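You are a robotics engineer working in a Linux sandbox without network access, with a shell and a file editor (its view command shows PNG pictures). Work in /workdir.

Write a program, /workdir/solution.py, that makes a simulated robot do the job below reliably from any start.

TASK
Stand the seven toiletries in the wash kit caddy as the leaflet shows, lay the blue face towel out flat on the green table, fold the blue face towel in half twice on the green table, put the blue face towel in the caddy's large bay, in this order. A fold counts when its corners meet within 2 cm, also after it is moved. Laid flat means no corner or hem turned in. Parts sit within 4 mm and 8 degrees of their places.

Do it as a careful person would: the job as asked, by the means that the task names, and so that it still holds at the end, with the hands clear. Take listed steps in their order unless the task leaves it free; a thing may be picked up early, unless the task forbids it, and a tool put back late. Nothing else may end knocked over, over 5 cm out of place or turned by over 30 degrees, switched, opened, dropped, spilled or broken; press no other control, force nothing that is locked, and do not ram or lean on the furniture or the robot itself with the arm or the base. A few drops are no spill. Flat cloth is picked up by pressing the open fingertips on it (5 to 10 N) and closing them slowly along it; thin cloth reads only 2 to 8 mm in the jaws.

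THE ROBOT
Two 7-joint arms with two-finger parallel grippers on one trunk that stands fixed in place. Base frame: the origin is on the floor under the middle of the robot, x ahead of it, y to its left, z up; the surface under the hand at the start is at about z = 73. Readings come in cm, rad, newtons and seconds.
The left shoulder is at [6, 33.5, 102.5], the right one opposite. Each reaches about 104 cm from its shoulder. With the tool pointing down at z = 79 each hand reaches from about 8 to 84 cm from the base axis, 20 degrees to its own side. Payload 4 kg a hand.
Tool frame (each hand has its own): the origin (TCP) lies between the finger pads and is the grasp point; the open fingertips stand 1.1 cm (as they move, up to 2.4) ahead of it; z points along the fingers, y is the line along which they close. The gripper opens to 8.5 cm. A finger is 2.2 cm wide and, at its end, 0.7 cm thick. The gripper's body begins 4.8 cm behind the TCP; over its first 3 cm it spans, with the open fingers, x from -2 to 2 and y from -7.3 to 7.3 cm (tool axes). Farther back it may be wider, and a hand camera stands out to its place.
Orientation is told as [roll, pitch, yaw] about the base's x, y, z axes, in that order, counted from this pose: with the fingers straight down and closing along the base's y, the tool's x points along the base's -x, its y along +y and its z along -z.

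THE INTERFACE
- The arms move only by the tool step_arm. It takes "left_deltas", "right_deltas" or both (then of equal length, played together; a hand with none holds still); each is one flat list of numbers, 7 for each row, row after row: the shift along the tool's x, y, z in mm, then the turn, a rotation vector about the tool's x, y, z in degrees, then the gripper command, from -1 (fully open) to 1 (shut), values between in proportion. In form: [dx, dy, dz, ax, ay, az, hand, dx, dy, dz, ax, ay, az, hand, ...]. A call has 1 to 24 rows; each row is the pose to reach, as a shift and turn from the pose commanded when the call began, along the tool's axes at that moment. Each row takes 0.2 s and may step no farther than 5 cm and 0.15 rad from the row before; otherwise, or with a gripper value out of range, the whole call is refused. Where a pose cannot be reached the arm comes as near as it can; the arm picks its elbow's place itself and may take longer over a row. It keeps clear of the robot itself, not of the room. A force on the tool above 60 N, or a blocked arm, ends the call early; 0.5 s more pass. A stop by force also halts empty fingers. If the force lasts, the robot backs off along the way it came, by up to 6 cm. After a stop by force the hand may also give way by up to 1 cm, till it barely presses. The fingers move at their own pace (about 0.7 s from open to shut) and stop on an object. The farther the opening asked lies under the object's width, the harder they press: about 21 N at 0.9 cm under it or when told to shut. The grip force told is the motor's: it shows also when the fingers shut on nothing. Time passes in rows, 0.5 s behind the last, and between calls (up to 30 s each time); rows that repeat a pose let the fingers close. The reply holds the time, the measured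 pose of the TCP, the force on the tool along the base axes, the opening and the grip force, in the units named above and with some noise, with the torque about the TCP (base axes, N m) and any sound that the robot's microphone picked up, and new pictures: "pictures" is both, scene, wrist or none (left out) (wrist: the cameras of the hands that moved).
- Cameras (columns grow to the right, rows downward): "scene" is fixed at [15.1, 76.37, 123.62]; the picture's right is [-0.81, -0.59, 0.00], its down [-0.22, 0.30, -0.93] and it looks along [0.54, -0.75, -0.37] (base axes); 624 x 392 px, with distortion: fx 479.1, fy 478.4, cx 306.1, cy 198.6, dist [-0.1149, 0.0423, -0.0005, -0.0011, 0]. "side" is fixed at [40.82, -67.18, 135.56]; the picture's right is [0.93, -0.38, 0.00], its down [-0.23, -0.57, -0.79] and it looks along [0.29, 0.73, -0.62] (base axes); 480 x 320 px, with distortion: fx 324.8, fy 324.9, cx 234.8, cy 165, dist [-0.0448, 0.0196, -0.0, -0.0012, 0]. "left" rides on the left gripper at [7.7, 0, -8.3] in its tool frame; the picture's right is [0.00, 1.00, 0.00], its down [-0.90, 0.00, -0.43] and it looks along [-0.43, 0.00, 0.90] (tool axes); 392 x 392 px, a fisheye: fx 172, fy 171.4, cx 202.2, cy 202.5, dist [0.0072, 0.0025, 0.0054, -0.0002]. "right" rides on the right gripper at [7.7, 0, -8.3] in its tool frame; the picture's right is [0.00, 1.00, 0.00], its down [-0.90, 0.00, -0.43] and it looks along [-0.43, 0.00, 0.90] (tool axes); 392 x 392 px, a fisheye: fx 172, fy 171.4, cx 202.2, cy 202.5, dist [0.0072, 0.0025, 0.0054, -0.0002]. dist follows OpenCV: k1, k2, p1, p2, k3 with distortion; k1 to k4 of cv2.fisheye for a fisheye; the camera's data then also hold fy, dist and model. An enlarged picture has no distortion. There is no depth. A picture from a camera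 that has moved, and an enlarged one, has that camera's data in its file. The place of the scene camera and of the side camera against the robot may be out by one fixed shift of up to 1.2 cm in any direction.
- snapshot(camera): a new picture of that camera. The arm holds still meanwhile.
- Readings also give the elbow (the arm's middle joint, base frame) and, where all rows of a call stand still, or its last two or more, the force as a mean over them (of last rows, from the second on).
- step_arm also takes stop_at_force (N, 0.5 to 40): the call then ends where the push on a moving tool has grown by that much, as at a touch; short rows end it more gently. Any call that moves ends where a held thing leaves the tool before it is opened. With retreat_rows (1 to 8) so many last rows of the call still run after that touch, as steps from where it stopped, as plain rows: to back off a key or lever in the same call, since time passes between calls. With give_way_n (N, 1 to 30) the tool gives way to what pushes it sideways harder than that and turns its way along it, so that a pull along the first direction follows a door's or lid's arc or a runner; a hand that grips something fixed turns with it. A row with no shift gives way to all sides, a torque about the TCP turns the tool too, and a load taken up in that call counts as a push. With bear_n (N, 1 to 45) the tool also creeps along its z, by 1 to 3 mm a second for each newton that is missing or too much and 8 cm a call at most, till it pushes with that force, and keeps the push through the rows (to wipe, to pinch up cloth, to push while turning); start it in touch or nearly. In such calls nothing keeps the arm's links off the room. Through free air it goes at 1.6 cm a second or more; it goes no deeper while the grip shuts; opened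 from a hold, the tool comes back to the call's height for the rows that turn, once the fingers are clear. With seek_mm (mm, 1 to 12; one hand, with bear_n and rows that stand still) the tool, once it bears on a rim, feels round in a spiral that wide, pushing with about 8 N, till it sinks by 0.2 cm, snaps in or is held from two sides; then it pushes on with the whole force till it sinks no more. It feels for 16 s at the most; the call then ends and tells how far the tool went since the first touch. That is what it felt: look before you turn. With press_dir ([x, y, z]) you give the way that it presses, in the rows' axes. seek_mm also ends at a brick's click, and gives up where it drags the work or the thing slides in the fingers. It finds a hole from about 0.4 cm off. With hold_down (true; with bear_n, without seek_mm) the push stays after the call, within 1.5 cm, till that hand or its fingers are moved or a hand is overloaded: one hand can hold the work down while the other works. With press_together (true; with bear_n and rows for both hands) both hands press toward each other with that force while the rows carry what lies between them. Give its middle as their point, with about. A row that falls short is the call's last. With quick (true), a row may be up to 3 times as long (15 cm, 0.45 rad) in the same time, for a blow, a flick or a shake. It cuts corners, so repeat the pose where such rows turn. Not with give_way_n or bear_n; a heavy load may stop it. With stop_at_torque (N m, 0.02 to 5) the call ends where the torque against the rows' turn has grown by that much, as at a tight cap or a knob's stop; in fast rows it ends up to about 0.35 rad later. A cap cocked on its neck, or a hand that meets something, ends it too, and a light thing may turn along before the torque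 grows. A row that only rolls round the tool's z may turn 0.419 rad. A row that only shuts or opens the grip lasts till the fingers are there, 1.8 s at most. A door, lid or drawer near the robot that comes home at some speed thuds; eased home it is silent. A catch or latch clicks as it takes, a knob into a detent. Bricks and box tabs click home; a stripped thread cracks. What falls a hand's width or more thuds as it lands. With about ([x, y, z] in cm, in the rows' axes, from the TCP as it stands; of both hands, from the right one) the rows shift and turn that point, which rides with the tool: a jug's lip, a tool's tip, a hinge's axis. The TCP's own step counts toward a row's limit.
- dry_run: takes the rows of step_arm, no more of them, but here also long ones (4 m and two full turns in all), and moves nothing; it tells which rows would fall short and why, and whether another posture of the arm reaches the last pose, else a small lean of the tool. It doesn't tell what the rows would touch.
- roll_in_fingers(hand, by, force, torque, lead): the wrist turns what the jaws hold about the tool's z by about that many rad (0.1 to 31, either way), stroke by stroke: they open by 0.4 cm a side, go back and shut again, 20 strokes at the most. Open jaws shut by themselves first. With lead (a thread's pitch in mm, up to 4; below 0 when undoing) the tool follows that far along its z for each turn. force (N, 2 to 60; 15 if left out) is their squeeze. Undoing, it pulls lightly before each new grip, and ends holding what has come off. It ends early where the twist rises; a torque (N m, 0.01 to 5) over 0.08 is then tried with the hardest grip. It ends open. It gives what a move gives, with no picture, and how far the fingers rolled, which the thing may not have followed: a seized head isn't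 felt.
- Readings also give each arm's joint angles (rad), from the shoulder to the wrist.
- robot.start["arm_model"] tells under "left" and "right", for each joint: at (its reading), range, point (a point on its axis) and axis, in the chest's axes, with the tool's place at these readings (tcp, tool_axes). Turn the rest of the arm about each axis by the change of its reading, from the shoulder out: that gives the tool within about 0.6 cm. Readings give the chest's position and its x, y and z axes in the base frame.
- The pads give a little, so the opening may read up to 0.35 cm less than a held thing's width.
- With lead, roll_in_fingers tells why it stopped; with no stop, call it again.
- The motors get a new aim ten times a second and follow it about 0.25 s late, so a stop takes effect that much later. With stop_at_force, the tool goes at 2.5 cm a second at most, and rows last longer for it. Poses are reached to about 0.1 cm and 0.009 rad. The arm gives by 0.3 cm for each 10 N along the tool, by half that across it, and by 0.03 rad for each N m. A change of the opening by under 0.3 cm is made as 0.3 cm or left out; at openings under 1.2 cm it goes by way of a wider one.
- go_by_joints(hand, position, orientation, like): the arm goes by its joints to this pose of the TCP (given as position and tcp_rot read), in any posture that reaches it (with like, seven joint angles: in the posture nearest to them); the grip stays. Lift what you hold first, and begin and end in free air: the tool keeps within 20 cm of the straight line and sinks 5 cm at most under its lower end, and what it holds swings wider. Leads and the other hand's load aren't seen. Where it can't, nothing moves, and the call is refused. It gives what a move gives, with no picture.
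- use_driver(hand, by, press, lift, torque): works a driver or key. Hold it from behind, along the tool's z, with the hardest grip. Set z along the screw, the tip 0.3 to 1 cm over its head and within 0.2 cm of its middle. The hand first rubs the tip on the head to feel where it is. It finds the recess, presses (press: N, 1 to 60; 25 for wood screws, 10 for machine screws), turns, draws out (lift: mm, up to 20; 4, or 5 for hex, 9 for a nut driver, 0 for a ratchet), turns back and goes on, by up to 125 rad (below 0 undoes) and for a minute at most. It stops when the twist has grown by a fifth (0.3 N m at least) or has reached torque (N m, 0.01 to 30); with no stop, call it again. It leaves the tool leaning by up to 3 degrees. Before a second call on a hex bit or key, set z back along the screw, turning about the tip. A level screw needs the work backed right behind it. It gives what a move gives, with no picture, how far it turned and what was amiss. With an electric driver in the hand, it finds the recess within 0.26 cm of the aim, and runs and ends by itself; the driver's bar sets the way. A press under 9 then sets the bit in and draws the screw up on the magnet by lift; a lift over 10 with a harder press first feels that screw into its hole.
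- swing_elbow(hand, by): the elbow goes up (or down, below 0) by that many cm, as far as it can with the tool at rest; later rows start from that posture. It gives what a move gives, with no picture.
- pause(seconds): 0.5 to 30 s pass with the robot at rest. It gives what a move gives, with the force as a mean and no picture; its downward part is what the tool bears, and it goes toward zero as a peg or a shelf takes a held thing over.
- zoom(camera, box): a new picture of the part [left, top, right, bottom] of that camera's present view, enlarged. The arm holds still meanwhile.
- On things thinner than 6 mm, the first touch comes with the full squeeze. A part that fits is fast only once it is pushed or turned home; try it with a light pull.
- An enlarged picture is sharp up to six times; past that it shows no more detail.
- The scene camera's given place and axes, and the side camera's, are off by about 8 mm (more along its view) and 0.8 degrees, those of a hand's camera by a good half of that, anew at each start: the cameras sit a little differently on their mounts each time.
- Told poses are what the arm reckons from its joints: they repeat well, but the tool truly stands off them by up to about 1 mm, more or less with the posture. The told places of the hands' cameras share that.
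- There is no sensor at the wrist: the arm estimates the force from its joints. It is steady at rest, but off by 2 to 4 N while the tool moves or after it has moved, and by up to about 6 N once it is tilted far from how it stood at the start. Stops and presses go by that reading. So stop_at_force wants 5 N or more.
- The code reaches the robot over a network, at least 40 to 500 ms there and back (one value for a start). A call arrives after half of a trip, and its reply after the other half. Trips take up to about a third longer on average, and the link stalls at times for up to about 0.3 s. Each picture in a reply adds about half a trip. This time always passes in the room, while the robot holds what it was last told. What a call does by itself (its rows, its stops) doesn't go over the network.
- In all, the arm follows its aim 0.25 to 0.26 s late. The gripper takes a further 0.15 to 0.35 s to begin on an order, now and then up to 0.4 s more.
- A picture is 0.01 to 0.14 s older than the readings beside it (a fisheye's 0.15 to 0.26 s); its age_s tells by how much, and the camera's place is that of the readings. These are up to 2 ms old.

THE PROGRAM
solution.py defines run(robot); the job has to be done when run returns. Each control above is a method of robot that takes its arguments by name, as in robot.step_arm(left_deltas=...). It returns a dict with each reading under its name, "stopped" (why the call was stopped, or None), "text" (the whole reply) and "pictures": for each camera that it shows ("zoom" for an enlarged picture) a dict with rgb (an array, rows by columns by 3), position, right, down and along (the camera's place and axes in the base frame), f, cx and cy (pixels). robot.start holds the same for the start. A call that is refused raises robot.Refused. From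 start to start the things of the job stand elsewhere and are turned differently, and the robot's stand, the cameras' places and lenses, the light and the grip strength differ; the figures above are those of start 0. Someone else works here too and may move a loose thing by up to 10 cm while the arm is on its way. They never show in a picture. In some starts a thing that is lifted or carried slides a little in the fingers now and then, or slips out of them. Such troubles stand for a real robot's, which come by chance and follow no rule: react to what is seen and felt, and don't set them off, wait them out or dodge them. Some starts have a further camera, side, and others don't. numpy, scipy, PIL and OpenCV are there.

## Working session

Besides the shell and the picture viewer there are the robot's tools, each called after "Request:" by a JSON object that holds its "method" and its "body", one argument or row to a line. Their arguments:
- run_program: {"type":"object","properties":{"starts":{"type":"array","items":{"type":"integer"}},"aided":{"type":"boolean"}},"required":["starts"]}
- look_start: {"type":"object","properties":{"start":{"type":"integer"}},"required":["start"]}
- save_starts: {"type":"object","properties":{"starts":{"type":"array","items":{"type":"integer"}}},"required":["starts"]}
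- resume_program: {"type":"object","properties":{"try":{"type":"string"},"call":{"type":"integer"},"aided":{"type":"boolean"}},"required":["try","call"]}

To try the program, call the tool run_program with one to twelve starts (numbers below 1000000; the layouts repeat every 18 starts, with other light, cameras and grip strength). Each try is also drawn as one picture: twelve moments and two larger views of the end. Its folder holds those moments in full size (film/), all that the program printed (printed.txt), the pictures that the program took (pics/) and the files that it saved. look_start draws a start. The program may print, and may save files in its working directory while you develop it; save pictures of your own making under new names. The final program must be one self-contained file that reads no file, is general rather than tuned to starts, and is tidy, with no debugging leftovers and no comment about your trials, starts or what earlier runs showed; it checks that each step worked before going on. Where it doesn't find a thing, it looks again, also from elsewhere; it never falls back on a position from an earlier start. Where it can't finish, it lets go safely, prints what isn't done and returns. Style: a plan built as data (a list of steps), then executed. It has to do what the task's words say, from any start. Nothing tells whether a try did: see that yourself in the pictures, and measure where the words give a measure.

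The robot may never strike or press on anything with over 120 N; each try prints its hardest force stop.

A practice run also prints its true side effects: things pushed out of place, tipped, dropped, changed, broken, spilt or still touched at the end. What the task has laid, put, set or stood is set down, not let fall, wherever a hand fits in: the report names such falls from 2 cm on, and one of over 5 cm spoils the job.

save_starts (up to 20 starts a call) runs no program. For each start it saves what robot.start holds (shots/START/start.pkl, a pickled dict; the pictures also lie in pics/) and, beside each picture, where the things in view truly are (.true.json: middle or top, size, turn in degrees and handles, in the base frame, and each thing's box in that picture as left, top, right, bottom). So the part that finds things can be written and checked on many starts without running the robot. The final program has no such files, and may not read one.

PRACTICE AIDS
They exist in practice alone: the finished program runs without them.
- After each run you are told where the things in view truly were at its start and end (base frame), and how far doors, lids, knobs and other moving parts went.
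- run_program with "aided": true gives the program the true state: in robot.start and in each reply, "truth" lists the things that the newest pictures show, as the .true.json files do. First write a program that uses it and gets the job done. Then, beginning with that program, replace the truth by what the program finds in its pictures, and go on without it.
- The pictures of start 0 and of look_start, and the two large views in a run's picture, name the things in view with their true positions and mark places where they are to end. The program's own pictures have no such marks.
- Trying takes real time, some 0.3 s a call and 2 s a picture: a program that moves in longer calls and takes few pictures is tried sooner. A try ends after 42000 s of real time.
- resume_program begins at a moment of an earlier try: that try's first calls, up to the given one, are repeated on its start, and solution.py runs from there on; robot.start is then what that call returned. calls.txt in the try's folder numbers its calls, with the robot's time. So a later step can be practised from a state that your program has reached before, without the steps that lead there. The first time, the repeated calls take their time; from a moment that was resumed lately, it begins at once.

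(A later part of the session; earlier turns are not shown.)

```bash
cd /workdir && cat dev/p4_toiletries.py | head -430
```

```text
# ---------------------------------------------------------------- looking round

PARKED = make_pose((35.0, 52.0), 103.0, 0.9)


class Job:
    """The robot and what it knows of the things."""

    def __init__(self, robot):
        self.body = Body(robot)
        self.left, self.right = (self.body.arms[hand] for hand in HANDS)
        self.toiletries = leaflet()
        self.caddy = Caddy(self.toiletries)
        self.palettes = {hand: Palette() for hand in HANDS}
        self.hold = self.towel = self.table_top = None
        self.tries, self.last_way = Counter(), 1.0

    def rise(self, hand, z):
        arm = self.body.arms[hand]
        if arm.pose[2] < z - 0.5:
            self.body.move({hand: arm.in_reach(make_pose(arm.pose, z, arm.pose[5]))}, within=2.0)

    def go(self, hand, pose, near=None, opening=None):
        """Takes an empty hand to a pose high over the table."""
        arm = self.body.arms[hand]
        pose = arm.in_reach(arm.unwound(pose, near))
        self.rise(hand, min(pose[2], TABLE + 20))
        if abs(pose[5] - arm.pose[5]) > 1.7 or arm.is_twisted():
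            self.rise(hand, TABLE + 22)
            self.body.swing(hand, arm.in_reach(make_pose(pose, max(pose[2], TABLE + 22), pose[5])))
        self.body.move({hand: pose}, opening)

    def park(self, hand):
        arm = self.body.arms[hand]
        self.rise(hand, PARKED[2] - 6)
        self.body.swing(hand, arm.unwound(PARKED * [1, arm.side, 1, 1, 1, arm.side], near=0.0))

    def others(self, thing=None):
        return [other.hull() for other in self.toiletries if other is not thing and other.foot is not None]

    def view_from(self, place, yaw, points, hand="right"):
        self.go(hand, self.body.camera_over(hand, place, yaw))
        return self.body.look(hand, points)


def fit_mount(caddy, views):
    """Fits the caddy's place and the camera's true mount together: those nine numbers, and how well they fit."""
    def scene(numbers):
        return [(View(view.picture, numbers[3:]), caddy.laid(caddy.edges(), numbers[:3])) for view in views]

    guess, spread = np.r_[caddy.place, np.zeros(6)], np.array([9, 9, 1, 0.5, 0.5, 0.5, 0.01, 0.01, 0.01])
    shifts, rough = lattice((0.12, 0.12, 0.0), (24, 24, 0)), []
    for view, edges in scene(guess):
        placings = edges[:, 0] + shifts[:, None]
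        rough.append(view.project(placings[sharpness(view, edges, placings).argmax()]))

    def misses(numbers):
        pixels = np.array([view.project(edges[:, 0]) for view, edges in scene(numbers)])
        return np.r_[(pixels - rough).mean(1).ravel(), (numbers - guess) / spread * [1, 1, 50, *np.ones(6)]]

    start = least_squares(misses, guess, loss="soft_l1", f_scale=3.0).x
    return fit_outlines(scene, start, (0.8, 0.6, 0.4, 0.25, 0.15), spread)


def calibrate(job, hand, eyes):
    """Measures a hand's camera, its mount and its colours, on the caddy; tells whether that worked."""
    caddy = job.caddy
    deck = caddy.laid(caddy.edges())[:, 0]
    views = [job.view_from(deck.mean(0) + offset, yaw, np.vstack([deck + 2 * UP, deck - 2 * UP]), hand)
             for offset, yaw in eyes]
    numbers, share = fit_mount(caddy, views)
    log('calib',hand,numbers[:6],np.degrees(numbers[6:]),share)  #DBG
    if share < 0.75:
        return False
    if hand == "right":
        caddy.set_at(numbers[:3])
    job.body.camera_error[hand] = numbers[3:]
    chart = Chart(caddy.place[:2] - 25, caddy.place[:2] + 25, 0.5)
    colours, seen = chart.paint(views[0], TABLE)
    beside = seen & caddy.covers(chart.xy, 6.0) & ~caddy.covers(chart.xy, 2.5)
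    greenish = beside & (colours[..., 1] > 1.1 * colours[..., 0]) & (colours[..., 1] > 0.95 * colours[..., 2])
    job.palettes[hand] = Palette(np.median(colours[greenish], 0))
    return True


def caddy_sightings(job):
    """Looks for the caddy from one place after another, and notes its rough place each time it shows."""
    for place in ((50, -22, 116), (44, -42, 114), (48, 4, 114), (36, -16, 118)):
        view = job.view_from(place, -1.0, block([place[0] + 8, place[1], TABLE], [28, 28, 0]))
        found, score = spot_caddy(job.caddy, view)
        log('spot',found,score)  #DBG
        if score > 0.25:
            job.caddy.set_at(found)
            job.caddy.known = False
            yield found


def find_caddy(job):
    """Finds the caddy with the right hand's camera."""
    job.park("left")
    eyes = [((-7, 16, 40), -1.2), ((-7, -14, 40), -1.2), ((0, 0, 21), -1.2), ((0, 0, 30), -2.8), ((0, 0, 21), -4.4)]
    if not any(calibrate(job, "right", eyes) for _ in caddy_sightings(job)):
        raise Trouble("the caddy was not found")


def match_cameras(job):
    """Brings the left hand's camera into line with the right one."""
    job.park("right")
    matched = calibrate(job, "left", [((0, 20, 36), 3.1), ((0, 8, 32), 4.2), ((0, 12, 22), 3.1), ((0, 6, 28), 1.9)])
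    job.park("left")
    if not matched:
        refind_caddy(job)
        raise Trouble("the left hand's camera did not see the caddy in its place")


def edges_shown(job, view, edges):
    """Those of the caddy's edges that nothing hides in a view of the right hand."""
    arm, points = job.right, job.caddy.laid(edges)[:, 0]
    gripper = [block([0, 0, -low - 2], [front, half, 2]) @ arm.axes.T + arm.pose[:3]
               for _, front, half, low in gripper_parts(arm.opening)[:3]]
    return edges[view.shows(view.project(points), 8) & ~view.hides(job.others() + gripper, points)]


def follow_caddy(job, view):
    """Refits the caddy in a close view; tells whether nothing speaks against its place."""
    caddy, edges = job.caddy, edges_shown(job, view, job.caddy.edges())
    if len(edges) < 30:
        return True
    place, share = fit_outlines(lambda p: [(view, caddy.laid(edges, p))], caddy.place, (0.3, 0.15), (0.1, 0.1, 0.002))
    log('caddy',place-caddy.place,round(share,2),len(edges))  #DBG
    if share > 0.45:
        caddy.set_at(place)
    return share > 0.35


def refit_caddy(job, view):
    """Fits the caddy near its noted place in a view that shows all of it; tells whether it is there."""
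    caddy = job.caddy
    edges = edges_shown(job, view, np.vstack([caddy.edges(), rectangle(np.zeros(3), CADDY_SIZE, 24, 1.0)]))
    if len(edges) < 30:
        return False
    places = caddy.place + lattice((0.2, 0.2, 0.015), (12, 12, 6))
    scores = sharpness(view, caddy.laid(edges), np.array([caddy.laid(edges, place)[:, 0] for place in places]))
    place, share = fit_outlines(lambda p: [(view, caddy.laid(edges, p))], places[scores.argmax()], (0.4, 0.25, 0.15))
    log('refit',place-caddy.place,round(share,2),len(edges))  #DBG
    if share > 0.55:
        caddy.set_at(place)
    return share > 0.55


def refind_caddy(job):
    """Measures the caddy anew, and searches for it if it has been moved."""
    def lies_there():
        return refit_caddy(job, job.view_from(job.caddy.at((-4.0, 0.0), RIM + 32), -1.57,
                                              block(job.caddy.at((0.0, 0.0)), [17, 14, 0])))

    job.caddy.known = lies_there() or any(lies_there() for _ in caddy_sightings(job))
    if not job.caddy.known:
        raise Trouble("the caddy was not found")


def survey(job, shift):
    """Views of the table round the caddy from three places."""
    views = []
    for offset in ((-14, -14), (-19, 4), (-17, 24)):
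        place = job.caddy.place[:2] + offset + shift
        place[0] = np.clip(place[0], 36, 54)
        views.append(job.view_from([*place, TABLE + 41], -1.57, block([place[0] + 4, place[1], RIM], [27, 23, 0])))
    return views


def find_toiletries(job, shift):
    """Notes for each toiletry that is not stowed where it is likely to stand, and where its colour shows."""
    views, caddy, palette = survey(job, shift), job.caddy, job.palettes["right"]
    chart = Chart(caddy.place[:2] - [46, 34], caddy.place[:2] + [15, 54], 0.25)
    on_table = chart.blurred(colour_scores("table", views, chart, palette), 3.0) > 0.08
    beside_caddy = on_table & ~caddy.covers(chart.xy, 0.5)
    free = beside_caddy.copy()
    for thing in sorted(job.toiletries, key=lambda thing: thing.colour == "white"):
        if thing.stowed:
            continue
        peaks = list(chart.peaks(standing_scores(thing, views, chart, palette) * free, 3, 4.5))
        log('peaks',thing.name,np.array([[*p,s] for p,s in peaks]).ravel())  #DBG
        thing.likely = [xy for xy, score in peaks if score > max(0.05, 0.3 * peaks[0][1])]
        if thing.foot is not None:
            near = np.linalg.norm(chart.xy - thing.foot[:2], axis=2) < 25
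            near &= beside_caddy | caddy.covers(chart.xy, 0.5) & (thing.colour != "white")
            scores = colour_scores(thing.colour, views, chart, palette) * near
            thing.patches = [xy for xy, score in chart.peaks(scores, 2, 7.0) if score > 0.2]
            if thing.colour == "white":
                thing.patches += [caddy.at(spot)[:2] for spot in (BAY_MIDDLE, (-9.0, -4.0), (-9.0, 4.0))]
        if thing.likely:
            thing.stand(thing.likely[0])
            free &= np.linalg.norm(chart.xy - thing.likely[0], axis=2) > 2.4


def look_down_on(job, thing, xy, z):
    """Measures a standing thing from straight above; tells whether it is there."""
    eye = [*xy, max(z + thing.height + 17, TABLE + 26)]
    view = job.view_from(eye, job.right.pose[5], block([*xy, z + thing.height], [4.5, 4.5, 0.5]))
    found = fit_standing(thing, view, job.palettes["right"], xy, z)
    neighbours = [other.foot[:2] for other in job.toiletries if other.stowed and other is not thing]
    if found is None or any(np.linalg.norm(found[:2] - foot) < 2.0 for foot in neighbours):
        return False
    thing.stand(found[:2], found[2], z)
    return True


def views_round(job, xy, half):
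    """Views of a place from above and from three sides."""
    return [job.view_from(np.append(xy, TABLE) + eye, -np.pi / 2, block([*xy, RIM + 1], [half, half, 2]))
            for eye in ((0, 0, 30), (0, -14, 26), (-14, 0, 26), (0, 9, 28))]


def stands_near(job, thing, xy):
    at_home = np.linalg.norm(job.caddy.own(xy) - thing.socket) < 0.8
    return any(look_down_on(job, thing, xy, level) for level in sorted(job.caddy.levels(xy), reverse=not at_home))


def note_fallen(job, thing, views, middle, axes):
    """Notes a fitted pose: quite flat if it is nearly so, and with a box's dark band at its foot."""
    thing.set_middle(middle, axes)
    side, level = thing.level_side(), job.caddy.levels(middle[:2])[0]
    if abs(axes[2, 2]) < 0.15 and thing.hull()[:, 2].min() < level + 0.6:
        thing.set_middle(np.append(middle[:2], level + thing.size[1 - side] / 2),
                         lying_axes(angle_of(axes[:, 2]), side))
    if not thing.round:
        merits = {}
        for _ in range(2):
            thing.set_middle(thing.middle(), thing.axes * [1, -1, -1])
            merits[sum(band_at_foot(thing, view) for view in views)] = thing.axes
        log('way round',np.array(list(merits)))  #DBG
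        thing.set_middle(thing.middle(), merits[max(merits)])
    lying_log(thing)  #DBG
    return thing.has_fallen()


def look_for_coloured(job, thing, xy):
    """Searches round a place for a coloured thing in any pose; tells whether it is there."""
    palette = job.palettes["right"]
    for _ in range(2):
        views, chart, before = views_round(job, xy, 9.5), Chart(xy - 13, xy + 13, 0.25), xy
        xy, score = next(chart.peaks(colour_scores(thing.colour, views, chart, palette), 1, 1.0))
        log('colour peak',xy,score)  #DBG
        if score < 0.15 or np.linalg.norm(xy - before) < 4.5:
            break
    found = fit_fallen(thing, views, palette, xy) if score > 0.15 else None
    if found is None:
        return score > 0.06 and stands_near(job, thing, xy)
    middle, axes = found
    return abs(axes[2, 2]) > 0.8 and stands_near(job, thing, middle[:2]) or note_fallen(job, thing, views, middle, axes)


def look_for_white(job, thing, xy):
    """Searches round a place for a white box that stands, lies or leans; tells whether it is there."""
    caddy, palette = job.caddy, job.palettes["right"]
    if stands_near(job, thing, xy):
        return True
    views = views_round(job, xy, 11.0)
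    for z in (FLOOR, RIM) if caddy.covers(xy, 5.0) else (TABLE,):
        found = fit_standing(thing, views[0], palette, xy, z, search=5.0)
        if found is not None and stands_near(job, thing, found[:2]):
            return True
    for search in (7, 4):
        for view in views:
            view.mute(caddy.creases() + job.others(thing))
        found = fit_pale(thing, views, xy, search)
        if found is None:
            return False
        if np.linalg.norm(found[0][:2] - xy) < 2.5:
            return note_fallen(job, thing, views, *found)
        xy = found[0][:2]
        views = views_round(job, xy, 9.0)
    return False


def locate(job, thing):
    """Measures where the thing stands or lies, first where it is thought to be."""
    look_round = look_for_white if thing.colour == "white" else look_for_coloured
    for shift in (None, (0, 0), (7, 9), (-6, -9)):
        if shift is not None:
            find_toiletries(job, shift)
        for places, look in ((thing.likely, partial(look_down_on, z=TABLE)), (thing.patches, look_round)):
            while places:
                if look(job, thing, places.pop(0)):
                    thing.likely, thing.patches = [], [thing.middle()[:2]]
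                    return
    raise Trouble(f"the {thing.name} was not found")


# ---------------------------------------------------------------- holding a toiletry

def gripper_parts(opening):
    """Fingers, knuckles, body, camera and wrist: from and to along the tool's x, half width, lowest point."""
    return [(-1.1, 1.1, opening / 2 + 1.3, -2.4), (-1.7, 1.7, opening / 2 + 3.3, 1.7),
            (-2.0, 2.0, max(7.0, opening / 2 + 4.0), 3.5), (2.0, 10.5, 3.0, 6.5), (-4.5, 4.5, 4.5, 10.0)]


def room_for(poses, parts, bodies):
    """The least gap between the parts, at any of the poses or above them, and the bodies."""
    points, gap = np.vstack([np.zeros((1, 3)), *bodies]), 9.0
    for pose in poses:
        x, y, z = ((points - pose[:3]) @ axes_of(pose)).T
        for back, front, half, low in parts:
            beyond = np.maximum([np.maximum(back - x, x - front), np.abs(y) - half, low + z], 0)
            gap = min(gap, np.sqrt((beyond ** 2).sum(0).min()))
    return gap


def settle(job, pose, within):
    """Nudges the right hand till a point 5 cm beyond its fingers is at its place."""
    arm = job.right
    for _ in range(4):
        miss = arm.pose[:3] + 5 * arm.axes[:, 2] - pose[:3] - 5 * axes_of(pose)[:, 2]
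        if np.linalg.norm(miss[:2]) < within and job.body.miss("right", pose) < 0.25:
            break
        job.body.follow({"right": pose}, rows=2)


def take(job, thing, pose, width):
    """Lowers the open fingers round a thing and shuts them just enough to hold it."""
    body, arm = job.body, job.right
    touched = body.follow({"right": pose}, step=0.5, stop_at_force=10)
    if body.miss("right", pose) > (1.0 if thing.has_fallen() else 0.6):
        thing.blocked.append(pose[5])
        raise Trouble(f"the fingers did not get round the {thing.name}")
    eased = raised(pose, arm.pose[2] - pose[2] + (0.35 if touched else 0.0))
    settle(job, eased if thing.has_fallen() else pose, 0.06)
    body.grip(["right"], width - 0.6, rows=3)
    if thing.has_fallen() and arm.opening < width - 0.4 and width > thing.size[1]:
        width = thing.size[1]
        body.grip(["right"], width - 0.6, rows=3)
    job.hold = Hold(job, thing, max(width, arm.opening))
    if not width - 0.4 < arm.opening < thing.size[0 if thing.has_fallen() or width > thing.size[1] else 1] + 0.3:
        job.hold.release()
        raise Trouble(f"the {thing.name} is not in the fingers")
    return job.hold


def slid(points, slides):
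    """Points in the tool's axes after slides along the pads: each a shift in x and z and a turn about y."""
    turns = turned(np.multiply.outer(slides[..., 2], [0.0, 1.0, 0.0]))
    return points @ np.swapaxes(turns, -1, -2) + (slides[..., :2] @ np.eye(3)[[0, 2]])[..., None, :]


class Hold:
    """A toiletry in the right hand: its foot and axes in the tool's axes, and the print on its face."""

    def __init__(self, job, thing, width):
        self.job, self.arm, self.thing, self.width = job, job.right, thing, width
        self.taken_at, self.face, self.pattern = self.arm.pose, None, None
        self.note()

    def note(self):
        self.foot = (self.thing.foot - self.arm.pose[:3]) @ self.arm.axes
        self.axes = self.arm.axes.T @ self.thing.axes

    def study(self):
        """Measures how a standing thing sits in the fingers."""
        view = self.picture()
        if self.in_sight(view):
            self.thing.foot = fit_gripped(self.thing, view)
        self.note()
        self.face = (self.face_in(view) - self.arm.pose[:3]) @ self.arm.axes
        log('gripped',self.foot,self.in_sight(view))  #DBG
        self.check(view)

    def picture(self, also=()):
        hull = self.thing.hull()
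        return self.job.body.look("right", [*(hull + (hull - hull.mean(0)) * 0.25), *also])

    def face_in(self, view):
        thing = self.thing
        return thing.face((view.place - thing.foot) @ thing.axes) @ thing.axes.T + thing.foot

    def in_sight(self, view):
        nearer = [hull for hull in self.job.others(self.thing)
                  if (hull.mean(0) - self.thing.foot) @ self.arm.axes[:, 0] > 1]
        return view.hides(nearer, self.face_in(view)).mean() < 0.15

    def carry_along(self):
        """Brings the thing's noted place up to date with the hand's; returns the height of its lowest point."""
        thing = self.thing
        thing.foot, thing.axes = self.arm.pose[:3] + self.arm.axes @ self.foot, self.arm.axes @ self.axes
        thing.likely, thing.patches = [], [thing.middle()[:2]]
        if self.arm.opening < self.width - 0.4:
            raise Trouble(f"the {thing.name} slipped out of the fingers")
        return thing.hull()[:, 2].min()

    def check(self, view):
        """Notes how far the thing has slid along the pads: by its print, or on a box's plain side by its edges."""
        if not self.in_sight(view):
            return
        if self.width < self.thing.size[0] - 0.3:
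            slide = self.slide_of_edges(view)
        elif self.pattern is None:
            self.pattern = print_of(view, self.face @ self.arm.axes.T + self.arm.pose[:3])
            return
        else:
            slide = self.slide_of_print(view)
        self.foot, self.face = slid(self.foot[None], slide)[0], slid(self.face, slide)
        self.axes = turned([0.0, slide[2], 0.0]) @ self.axes
        self.carry_along()
        if slide.any(): log('SLID',self.foot)  #DBG

    def slide_of_edges(self, view):
        thing, drops = self.thing, np.arange(-0.3, 3.0, 0.03)
        outline = placed(thing.outline((view.place - thing.foot) @ thing.axes), thing.foot, thing.axes)
        scores = sharpness(view, outline, outline[:, 0] - drops[:, None, None] * UP)
        log('edges',drops[np.argmax(scores - 0.02 * drops)],round(scores.max(),2))  #DBG
        return np.append(-drops[np.argmax(scores - 0.02 * drops)] * self.arm.axes[2, [0, 2]], 0.0)

    def slide_of_print(self, view):
        def seen(points):
            return print_of(view, points @ self.arm.axes.T + self.arm.pose[:3])

        best = np.array([0.0, 1.3, 0.0])
        for steps, counts, skip in (((0.12, 0.1, 0.03), (9, 20, 5), 4), ((0.04, 0.04, 0.008), (4, 4, 4), 2),
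                                    ((0.015, 0.015, 0.003), (3, 3, 3), 2)):
            slides, pattern = best + lattice(steps, counts), unit(self.pattern[::skip])
            scores = seen(slid(self.face[::skip], slides)) @ pattern
            best = slides[np.argmax(scores - np.abs(slides) @ [0.08, 0.05, 0.8])]
        log('slide',best*[1,1,57.3],round(scores.max(),2),round(seen(self.face[::skip]) @ pattern,2))  #DBG
        return best * (scores.max() > max(0.5, seen(self.face[::skip]) @ pattern + 0.2))

    def pose_to(self, foot, axes, near_yaw):
        """The tool's pose that gives the thing this foot and these axes."""
        tool = axes @ self.axes.T
```

View /workdir/runs/033_start412/film.png

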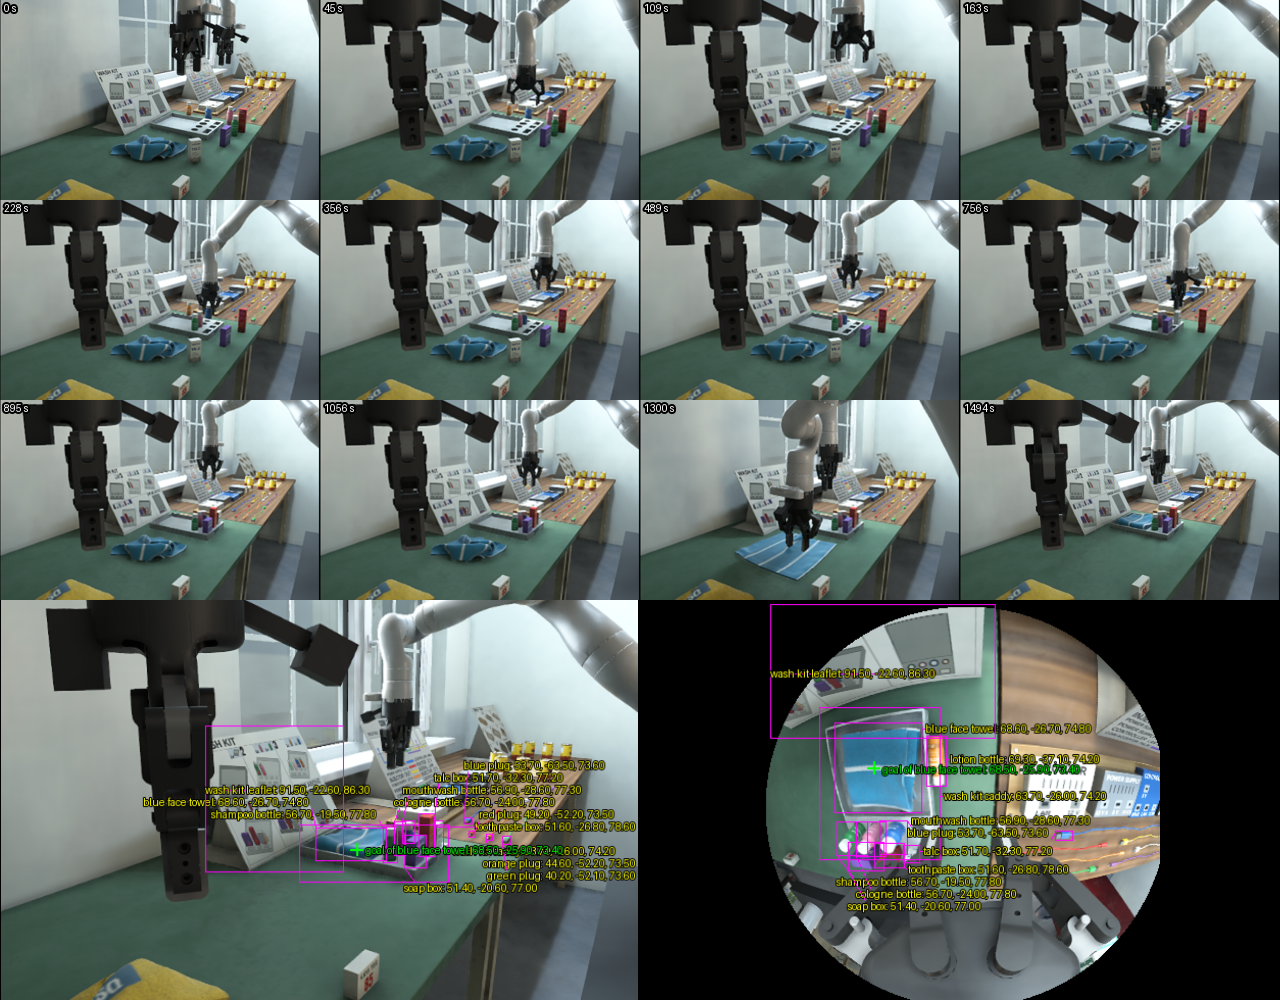

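```bash
cd /workdir && sed -n 430,738p dev/p4_toiletries.py
```

```text
        tool = axes @ self.axes.T
        return pose_of(foot - tool @ self.foot, tool, near_yaw)

    def pose_for(self, foot, yaw):
        """The tool's pose that stands the thing upright at a place, with the fingers closing as at this yaw."""
        up = self.axes[:, 2]
        across = unit(np.array([0.0, 1.0, 0.0]) - up[1] * up)
        upright = np.array([np.cross(across, up), across, up]) @ self.axes
        return self.pose_to(foot, turned([0.0, 0.0, yaw]) @ upright, yaw)

    def move(self, poses, step=2.0):
        stopped = self.job.body.follow({"right": poses}, step=step)
        drop_now(self)  #DBG
        self.carry_along()
        if stopped or self.job.body.miss("right", np.atleast_2d(poses)[-1]) > 1.0:
            raise Trouble(stopped or f"the {self.thing.name} could not be carried")

    def lower(self, z, step, force):
        """Lowers the thing to a height, or till it bears on something; returns the height that it came to."""
        self.job.body.follow({"right": raised(self.arm.pose, z - self.carry_along())}, step=step, stop_at_force=force)
        return self.carry_along()

    def carry(self, goal, least=RIM + 3.0):
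        """Carries the thing, no higher than is needed, to above a pose of the tool."""
        def at_height(pose, z):
            return raised(pose, z - pose[2] - (hull @ axes_of(pose)[2]).min())

        low, others = self.carry_along(), self.job.others(self.thing)
        here, hull = self.arm.pose[:2], (self.thing.hull() - self.arm.pose[:3]) @ self.arm.axes
        parts = gripper_parts(self.width) + [(hull[:, 0].min(), hull[:, 0].max(), self.width / 2, -hull[:, 2].max())]
        detours = sorted(((here + goal[:2]) / 2 + shift for shift in lattice((4.0, 4.0), (4, 4))),
                         key=lambda via: np.linalg.norm(via - here) + np.linalg.norm(via - goal[:2]))
        nearest = np.minimum(np.minimum(here, goal[:2]) - [0.1, 2.0], [max(goal[0] - 9.0, 35.0), np.inf])
        detours = [via for via in detours if (via > nearest).all() and via[0] < max(here[0], goal[0]) + 4]
        for z in np.maximum(least, TABLE + np.array([0.0, 8.6, 10.2, 12.0])):
            start, end = at_height(self.arm.pose, max(z, low)), at_height(goal, z)
            need = 0.8 * min(1.2, room_for([start, end], parts, others))
            for via in detours[:36]:
                middle = np.append(via, (start + end)[2:] / 2)
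                way = [*np.linspace(start, middle, 16), *np.linspace(middle, end, 16)]
                if all(room_for([pose], parts, others) > need for pose in way):
                    log('carry',z,via)  #DBG
                    return self.move([start, middle, end])
        raise Trouble(f"there is no way for the {self.thing.name}")

    def release(self):
        body, arm = self.job.body, self.arm
        body.grip(["right"], self.width + 0.7, rows=2)
        self.job.hold = None
        body.move({"right": arm.in_reach(raised(arm.pose, 6.5), level=True)}, step=1.5)

    def set_down(self):
        """Lowers the thing onto what is under it, and lets go."""
        self.lower(self.job.caddy.levels(self.thing.middle())[-1] - 0.1, 0.3, 9)
        self.release()

    def put_aside(self):
        """Sets the thing down in the large bay, or where it was taken, and lets go in any case."""
        caddy, pose = self.job.caddy, self.arm.pose
        with suppress(Trouble):
            self.carry(np.r_[caddy.at(SPARE_SPOT)[:2], pose[2:]] if caddy.known else self.taken_at, RIM + 4.5)
        try:
            self.set_down()
        except Trouble:
            self.release()


# ---------------------------------------------------------------- setting a fallen toiletry upright

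SPARE_SPOT = (2.5, 0.0)
LOW_LEAN = 0.96


def grip_across(job, thing, shift=np.zeros(3)):
    """The grip from above on a fallen thing that has the most room: that room, and its pose."""
    arm, width, heights = job.right, thing.lying_width(), thing.hull()[:, 2]
    yaw = angle_of(thing.axes[:, thing.level_side()]) - np.pi / 2
    bodies, grips = job.others(thing) + [job.caddy.hull()], []
    for offset, half_turns, lean in itertools.product(np.linspace(-0.3, 0.3, 7) * thing.height, (0, 1), (0, -0.4, 0.4)):
        spot = thing.middle() + shift + min(offset, thing.height / 2 - 2.4 * thing.round) * thing.axes[:, 2]
        tips = make_pose(spot, max(heights.min() + 0.3, spot[2] - 1.6, heights.max() - 5.5), yaw + np.pi * half_turns,
                         lean_toward(heading(yaw), lean))
        tips[3:5] = arm.in_reach(raised(tips, 2.4), level=True)[3:5]
        pose = arm.unwound(tips_at(raised(tips, 1.1 * np.linalg.norm(tips[3:5])), width), -np.pi / 2, slack=0.0)
        room = room_for([pose], gripper_parts(width + 0.6), bodies) if tips[2] < spot[2] - 0.6 else 0.0
        awkward = (0.04 * abs(offset) + 0.3 * abs(lean) + 0.01 * abs(arm.last_joint(pose)) + abs(arm.stretch(pose))
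                   + 0.3 * thing.blocked_at(pose[5]))
        grips.append((min(room, 0.6) - awkward + (room > 0.1), room, pose))
    return max(grips, key=lambda grip: grip[0])[1:]


def pushes_along(job, thing, way, distance):
    """Pushes with the shut fingers, low down or just over the caddy's rim: the merit, start and end of each."""
    arm, hull, bodies = job.right, thing.hull(), job.others(thing) + [job.caddy.hull()]
    behind = thing.middle() + way * (((hull - thing.middle()) @ way).min() - 1.9)
    low, high = hull[:, 2].min(), hull[:, 2].max()
    for turn, z, lean in itertools.product(np.arange(12) * np.pi / 6, (low + 0.6, RIM + 0.12), (0.0, -0.25, 0.3)):
        tips = make_pose(behind, z, angle_of(way) + turn, lean_toward(way[:2], lean))
        tips = arm.unwound(tips, -np.pi / 2, slack=0.0)
        tips[3:5] = arm.in_reach(tips_at(shifted(tips, way * distance / 2)))[3:5]
        start = tips_at(raised(tips, 1.1 * np.linalg.norm(tips[3:5])))
        end = shifted(start, (distance + 0.9) * way)
        room = room_for(np.linspace(start, end, 4), gripper_parts(0.0), bodies)
        if room > 0.1 and low < tips_of(start)[2] - 0.3 * abs(lean) < high - 0.25:
            awkward = 0.1 * (z - low + abs(np.sin(2 * turn))) + 0.5 * abs(lean) + abs(arm.stretch(end))
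            yield min(room, 0.5) - awkward, start, end


def push_clear(job, thing):
    """Pushes a fallen thing a little way, along or across itself, to where there is more room to take it."""
    body, along, options = job.body, unit(thing.axes[:, 2] * [1, 1, 0]), []
    obstacles = np.vstack(job.others(thing) + [job.caddy.hull() - 0.9 * UP]) - thing.middle()
    for way, distance in itertools.product((np.cross(UP, along), np.cross(along, UP), along, -along), (2, 4, 7)):
        passed = (obstacles - np.outer(np.arange(0.5, distance + 0.6, 0.5), way)[:, None]) @ thing.axes
        if not (np.abs(passed) < thing.size / 2 - 0.3).all(-1).any():
            gain = (min(grip_across(job, thing, distance * way)[0], 0.8) - 0.04 * distance
                    + 0.1 * min(np.linalg.norm(passed[-1], axis=1).min(), 5.0))
            options += [(gain + merit, start, end) for merit, start, end in pushes_along(job, thing, way, distance)]
    if not options:
        raise Trouble(f"there is no room to take the {thing.name}")
    _, start, end = max(options, key=lambda option: option[0])
    log('push',start,end)  #DBG
    job.go("right", raised(start, 13.0), start[5], 0.0)
    body.move({"right": raised(start, 4.0)}, step=2.0, within=2.0)
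    body.follow({"right": start}, step=0.5, stop_at_force=10)
    body.follow({"right": raised(end, job.right.pose[2] - start[2])}, step=0.5, stop_at_force=12)
    body.move({"right": job.right.in_reach(raised(job.right.pose, 11.0))}, step=1.5, within=2.0)
    body.grip(["right"], 4.0)


def low_grips(job, thing, foot, axes):
    """A slanted grip near the top of a thing that lies in the bay, and the pose that then stands it there.

    Returns the room for both, and the two poses.
    """
    arm, along, width = job.right, axes[:, 2], thing.lying_width()
    grip = make_pose(foot + (thing.height - 2.0) * along, FLOOR + 2.7, angle_of(along), lean_toward(-along, LOW_LEAN))
    grip = arm.unwound(grip, -np.pi / 2, slack=0.0)
    stand = make_pose(grip[:3] - 2.0 * along, FLOOR + thing.height - 2.0,
                      grip[5] + np.pi * np.sign(arm.side * arm.last_joint(grip)),
                      lean_toward(-along, np.pi / 2 - LOW_LEAN))
    room = room_for([grip, stand], gripper_parts(width + 1.2), job.others(thing) + [job.caddy.hull()])
    return room - abs(arm.stretch(grip)) - abs(arm.stretch(raised(stand, 4.0))), grip, stand


def lay_in_bay(job, hold):
    """Lays a held thing flat in the large bay, turned so that the slanted grip has room."""
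    caddy, arm, thing, options = job.caddy, job.right, hold.thing, []
    along, yaw_now = thing.axes[:, 2], arm.pose[5]
    flat = turned(unit(np.cross(UP, along)) * np.clip(np.arcsin(along[2]), -0.8, 0.8)) @ thing.axes
    for spot, yaw in itertools.product(lattice((2.0, 1.5), (2, 1)) + BAY_MIDDLE, (1.6, 1.85, 2.1, 2.35)):
        for turn in caddy.place[2] + np.array([yaw, -yaw]) - angle_of(along):
            axes = turned([0.0, 0.0, turn]) @ flat
            foot = caddy.at(spot, FLOOR + thing.size[1 - thing.level_side()] / 2) - axes[:, 2] * thing.height / 2
            goal = arm.unwound(hold.pose_to(foot, axes, yaw_now + turn), slack=0.0)
            room = min(low_grips(job, thing, foot, axes)[0],
                       room_for([goal], gripper_parts(hold.width + 1.0), job.others(thing) + [caddy.hull()]))
            stretch = abs(arm.stretch(raised(goal, 9.0))) + abs(arm.stretch(goal))
            options.append((min(room, 1.5) - stretch - 0.1 * abs(goal[5] - yaw_now), goal))
    log('lay',max(options, key=lambda option: option[0]))  #DBG
    hold.carry(max(options, key=lambda option: option[0])[1], RIM + 1.5)
    hold.set_down()


def stand_in_bay(job, hold):
    """Stands a held thing, which was only leaning, on its foot in the large bay."""
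    def merit(goal):
        room = room_for([goal], gripper_parts(hold.width + 1.0), job.others(hold.thing))
        return min(room, 1.5) - abs(arm.stretch(raised(goal, 6.0))) - 0.1 * abs(goal[5] - arm.pose[5])

    arm, spot = job.right, job.caddy.at(SPARE_SPOT, FLOOR)
    goals = [arm.unwound(hold.pose_for(spot, yaw), slack=0.0) for yaw in np.arange(0, 2 * np.pi, 0.4)]
    hold.carry(max(goals, key=merit), RIM + 1.5)
    hold.set_down()


def move_to_bay(job, thing):
    """Takes a fallen thing from above and sets it down in the large bay."""
    room, pose = grip_across(job, thing)
    log('across',room,pose)  #DBG
    if room < 0.1:
        return push_clear(job, thing)
    width = thing.lying_width()
    job.go("right", raised(pose, 12.0), pose[5], width + min(0.6 + room, 2.0))
    job.body.move({"right": raised(pose, 6.0)}, step=2.0)
    hold = take(job, thing, pose, width)
    (stand_in_bay if thing.axes[2, 2] > 0.72 else lay_in_bay)(job, hold)


def set_upright(job, thing):
    """One step toward standing a fallen thing up: out of a tight spot, into the bay, or onto its foot."""
    room, grip, stand = low_grips(job, thing, thing.foot, thing.axes)
    log('low',room,grip,stand)  #DBG
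    if room < 0.05 or abs(thing.axes[2, 2]) > 0.01 or not job.caddy.in_bay(thing.hull(), 0.3).all():
        return move_to_bay(job, thing)
    width = thing.lying_width()
    job.go("right", make_pose(grip, TABLE + 22, grip[5]), grip[5], width + 1.4)
    job.body.move({"right": [raised(grip, 15.0), raised(grip, 4.0)]}, step=2.0)
    hold = take(job, thing, grip, width)
    stand = raised(hold.pose_for(np.append(stand[:2], FLOOR), stand[5]), 3.5)
    hold.move([raised(grip, stand[2] - grip[2]), stand])
    hold.set_down()


# ---------------------------------------------------------------- standing the toiletries in the caddy

def plan_grip(job, thing):
    """The grip with the most room at both ends: its pose, the width held, and the yaw at the socket."""
    arm, caddy, others = job.right, job.caddy, job.others(thing)
    own_yaw = angle_of(thing.axes[:, 0])
    if thing.round:
        ways = [(yaw, thing.size[0], depth, askew - 1.5 * np.pi, 1.5 * abs(askew))
                for yaw in np.arange(-np.pi, np.pi, 0.13)
                for depth, askew in ((2.7, 0.0), (2.0, 0.0), (2.7, -0.45), (1.5, 0.6))]
    else:
        ways = [(own_yaw + np.pi * k + turn, thing.size[side], depth, end, 0.35 * side)
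                for k in (0, 1) for side, turn, end in ((0, np.pi / 2, 0.0), (1, 0.0, -1.5 * np.pi))
                for depth in (2.7, 1.7, 0.7, -0.2)]
    grips = []
    for yaw, width, depth, end_yaw, cost in ways:
        end_yaw += caddy.place[2]
        pose = arm.unwound(make_pose(thing.foot, thing.foot[2] + thing.height - depth, yaw), end_yaw, slack=0.0)
        pose = arm.in_reach(pose, level=True)
        lean = turned([0, 0, end_yaw - pose[5]])[:2, :2] @ pose[3:5]
        end = make_pose(caddy.at(thing.socket), FLOOR + thing.height - depth, end_yaw, lean)
        room = min(room_for([pose], gripper_parts(width + 1.0), others + [caddy.hull() - 0.15 * UP]),
                   1.5 * room_for([end], gripper_parts(width + 0.7), others))
        in_sight = room_for([pose], [(2.0, 6.0, 0.5, -1.0)], others) > 0.5
        merit = (min(room, 0.9) + 0.1 * min(room, 2) + 0.1 * depth + 0.15 * in_sight - cost
                 - 0.07 * abs(pose[5] - end_yaw) - 2 * np.linalg.norm(lean) - 0.5 * thing.blocked_at(yaw))
        if room > 0.1 and arm.stretch(pose) == 0:
            grips.append((merit, pose, width, end_yaw))
    if not grips:
        raise Trouble(f"there is no room to take the {thing.name}")
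    log('grip',thing.name,max(grips, key=lambda grip: grip[0]))  #DBG
    return max(grips, key=lambda grip: grip[0])[1:]


def pick(job, thing):
    """Grips a standing toiletry; returns the hold and the yaw for its socket."""
    body, arm = job.body, job.right
    pose, width, end_yaw = plan_grip(job, thing)
    if abs(pose[5] - arm.pose[5]) > 0.7:
        job.go("right", body.camera_over("right", [*thing.foot[:2], body.camera("right").place[2]], pose[5]), pose[5])
        if not look_down_on(job, thing, thing.foot[:2], thing.foot[2]):
            raise Trouble(f"the {thing.name} has moved")
        pose, width, end_yaw = plan_grip(job, thing)
    hover = raised(pose, thing.foot[2] + thing.height + 3.2 - pose[2])
    body.move({"right": [arm.in_reach(raised(hover, 4.0)), arm.in_reach(hover)]}, width + 1.0)
    view = body.look("right", block(thing.foot + UP * (thing.height - 1), [3.2, 3.2, 2.0]))
    if not still_stands(thing, view, job.palettes["right"]):
        raise Trouble(f"the {thing.name} has moved")
    hold = take(job, thing, pose, width)
    hold.study()
    return hold, end_yaw


def insert(job, hold, yaw):
    """Brings the held thing over its socket, with two looks at both, and slides it in."""
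    thing, caddy = hold.thing, job.caddy

    def over_socket(gap):
        return hold.pose_for(caddy.at(thing.socket, RIM + gap), yaw)

    hold.carry(over_socket(0.0))
    for gap in (3.0, 0.7):
        job.body.follow({"right": over_socket(gap)}, step=0.5, stop_at_force=12)
        if hold.carry_along() > RIM + gap + 0.6:
            raise Trouble(f"the {thing.name} met something above its socket")
        settle(job, over_socket(gap), 0.1)
        view = hold.picture(block(caddy.at(thing.socket), [5.5, 5.5, 0]))
        hold.carry_along()
        hold.check(view)
        if not follow_caddy(job, view):
            caddy.known = False
            raise Trouble("the caddy has moved")
    settle(job, over_socket(0.3), 0.03)
    if hold.lower(RIM - 0.7, 0.15, 7) > RIM - 0.4:
        log('SEEK',thing.foot-caddy.at(thing.socket),job.right.force)  #DBG
        job.body.follow({"right": job.right.pose}, rows=4, bear_n=10, seek_mm=4)
    log('entered',hold.carry_along()-RIM,job.right.force)  #DBG
    if hold.lower(FLOOR - 1.5, 0.2, 9) > FLOOR + 0.9:
        caddy.known = False
        raise Trouble(f"the {thing.name} did not go into its socket")
    hold.release()


def in_socket(job, thing):
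    return np.linalg.norm(thing.foot - job.caddy.at(thing.socket, FLOOR)) < 0.4 and not thing.has_fallen()


def stand_in_caddy(thing, job):
    if thing.stowed:
        return None
    if not job.caddy.known:
        refind_caddy(job)
    for _ in range(6):
        locate(job, thing)
        if not thing.has_fallen():
            return None if in_socket(job, thing) else insert(job, *pick(job, thing))
        set_upright(job, thing)
    raise Trouble(f"the {thing.name} could not be set upright")


def is_stowed(thing, job):
    socket = job.caddy.at(thing.socket)[:2]
    thing.stowed = thing.stowed or look_down_on(job, thing, socket, FLOOR) and in_socket(job, thing)
    log('stowed',thing.name,thing.stowed)  #DBG
    return thing.stowed
```

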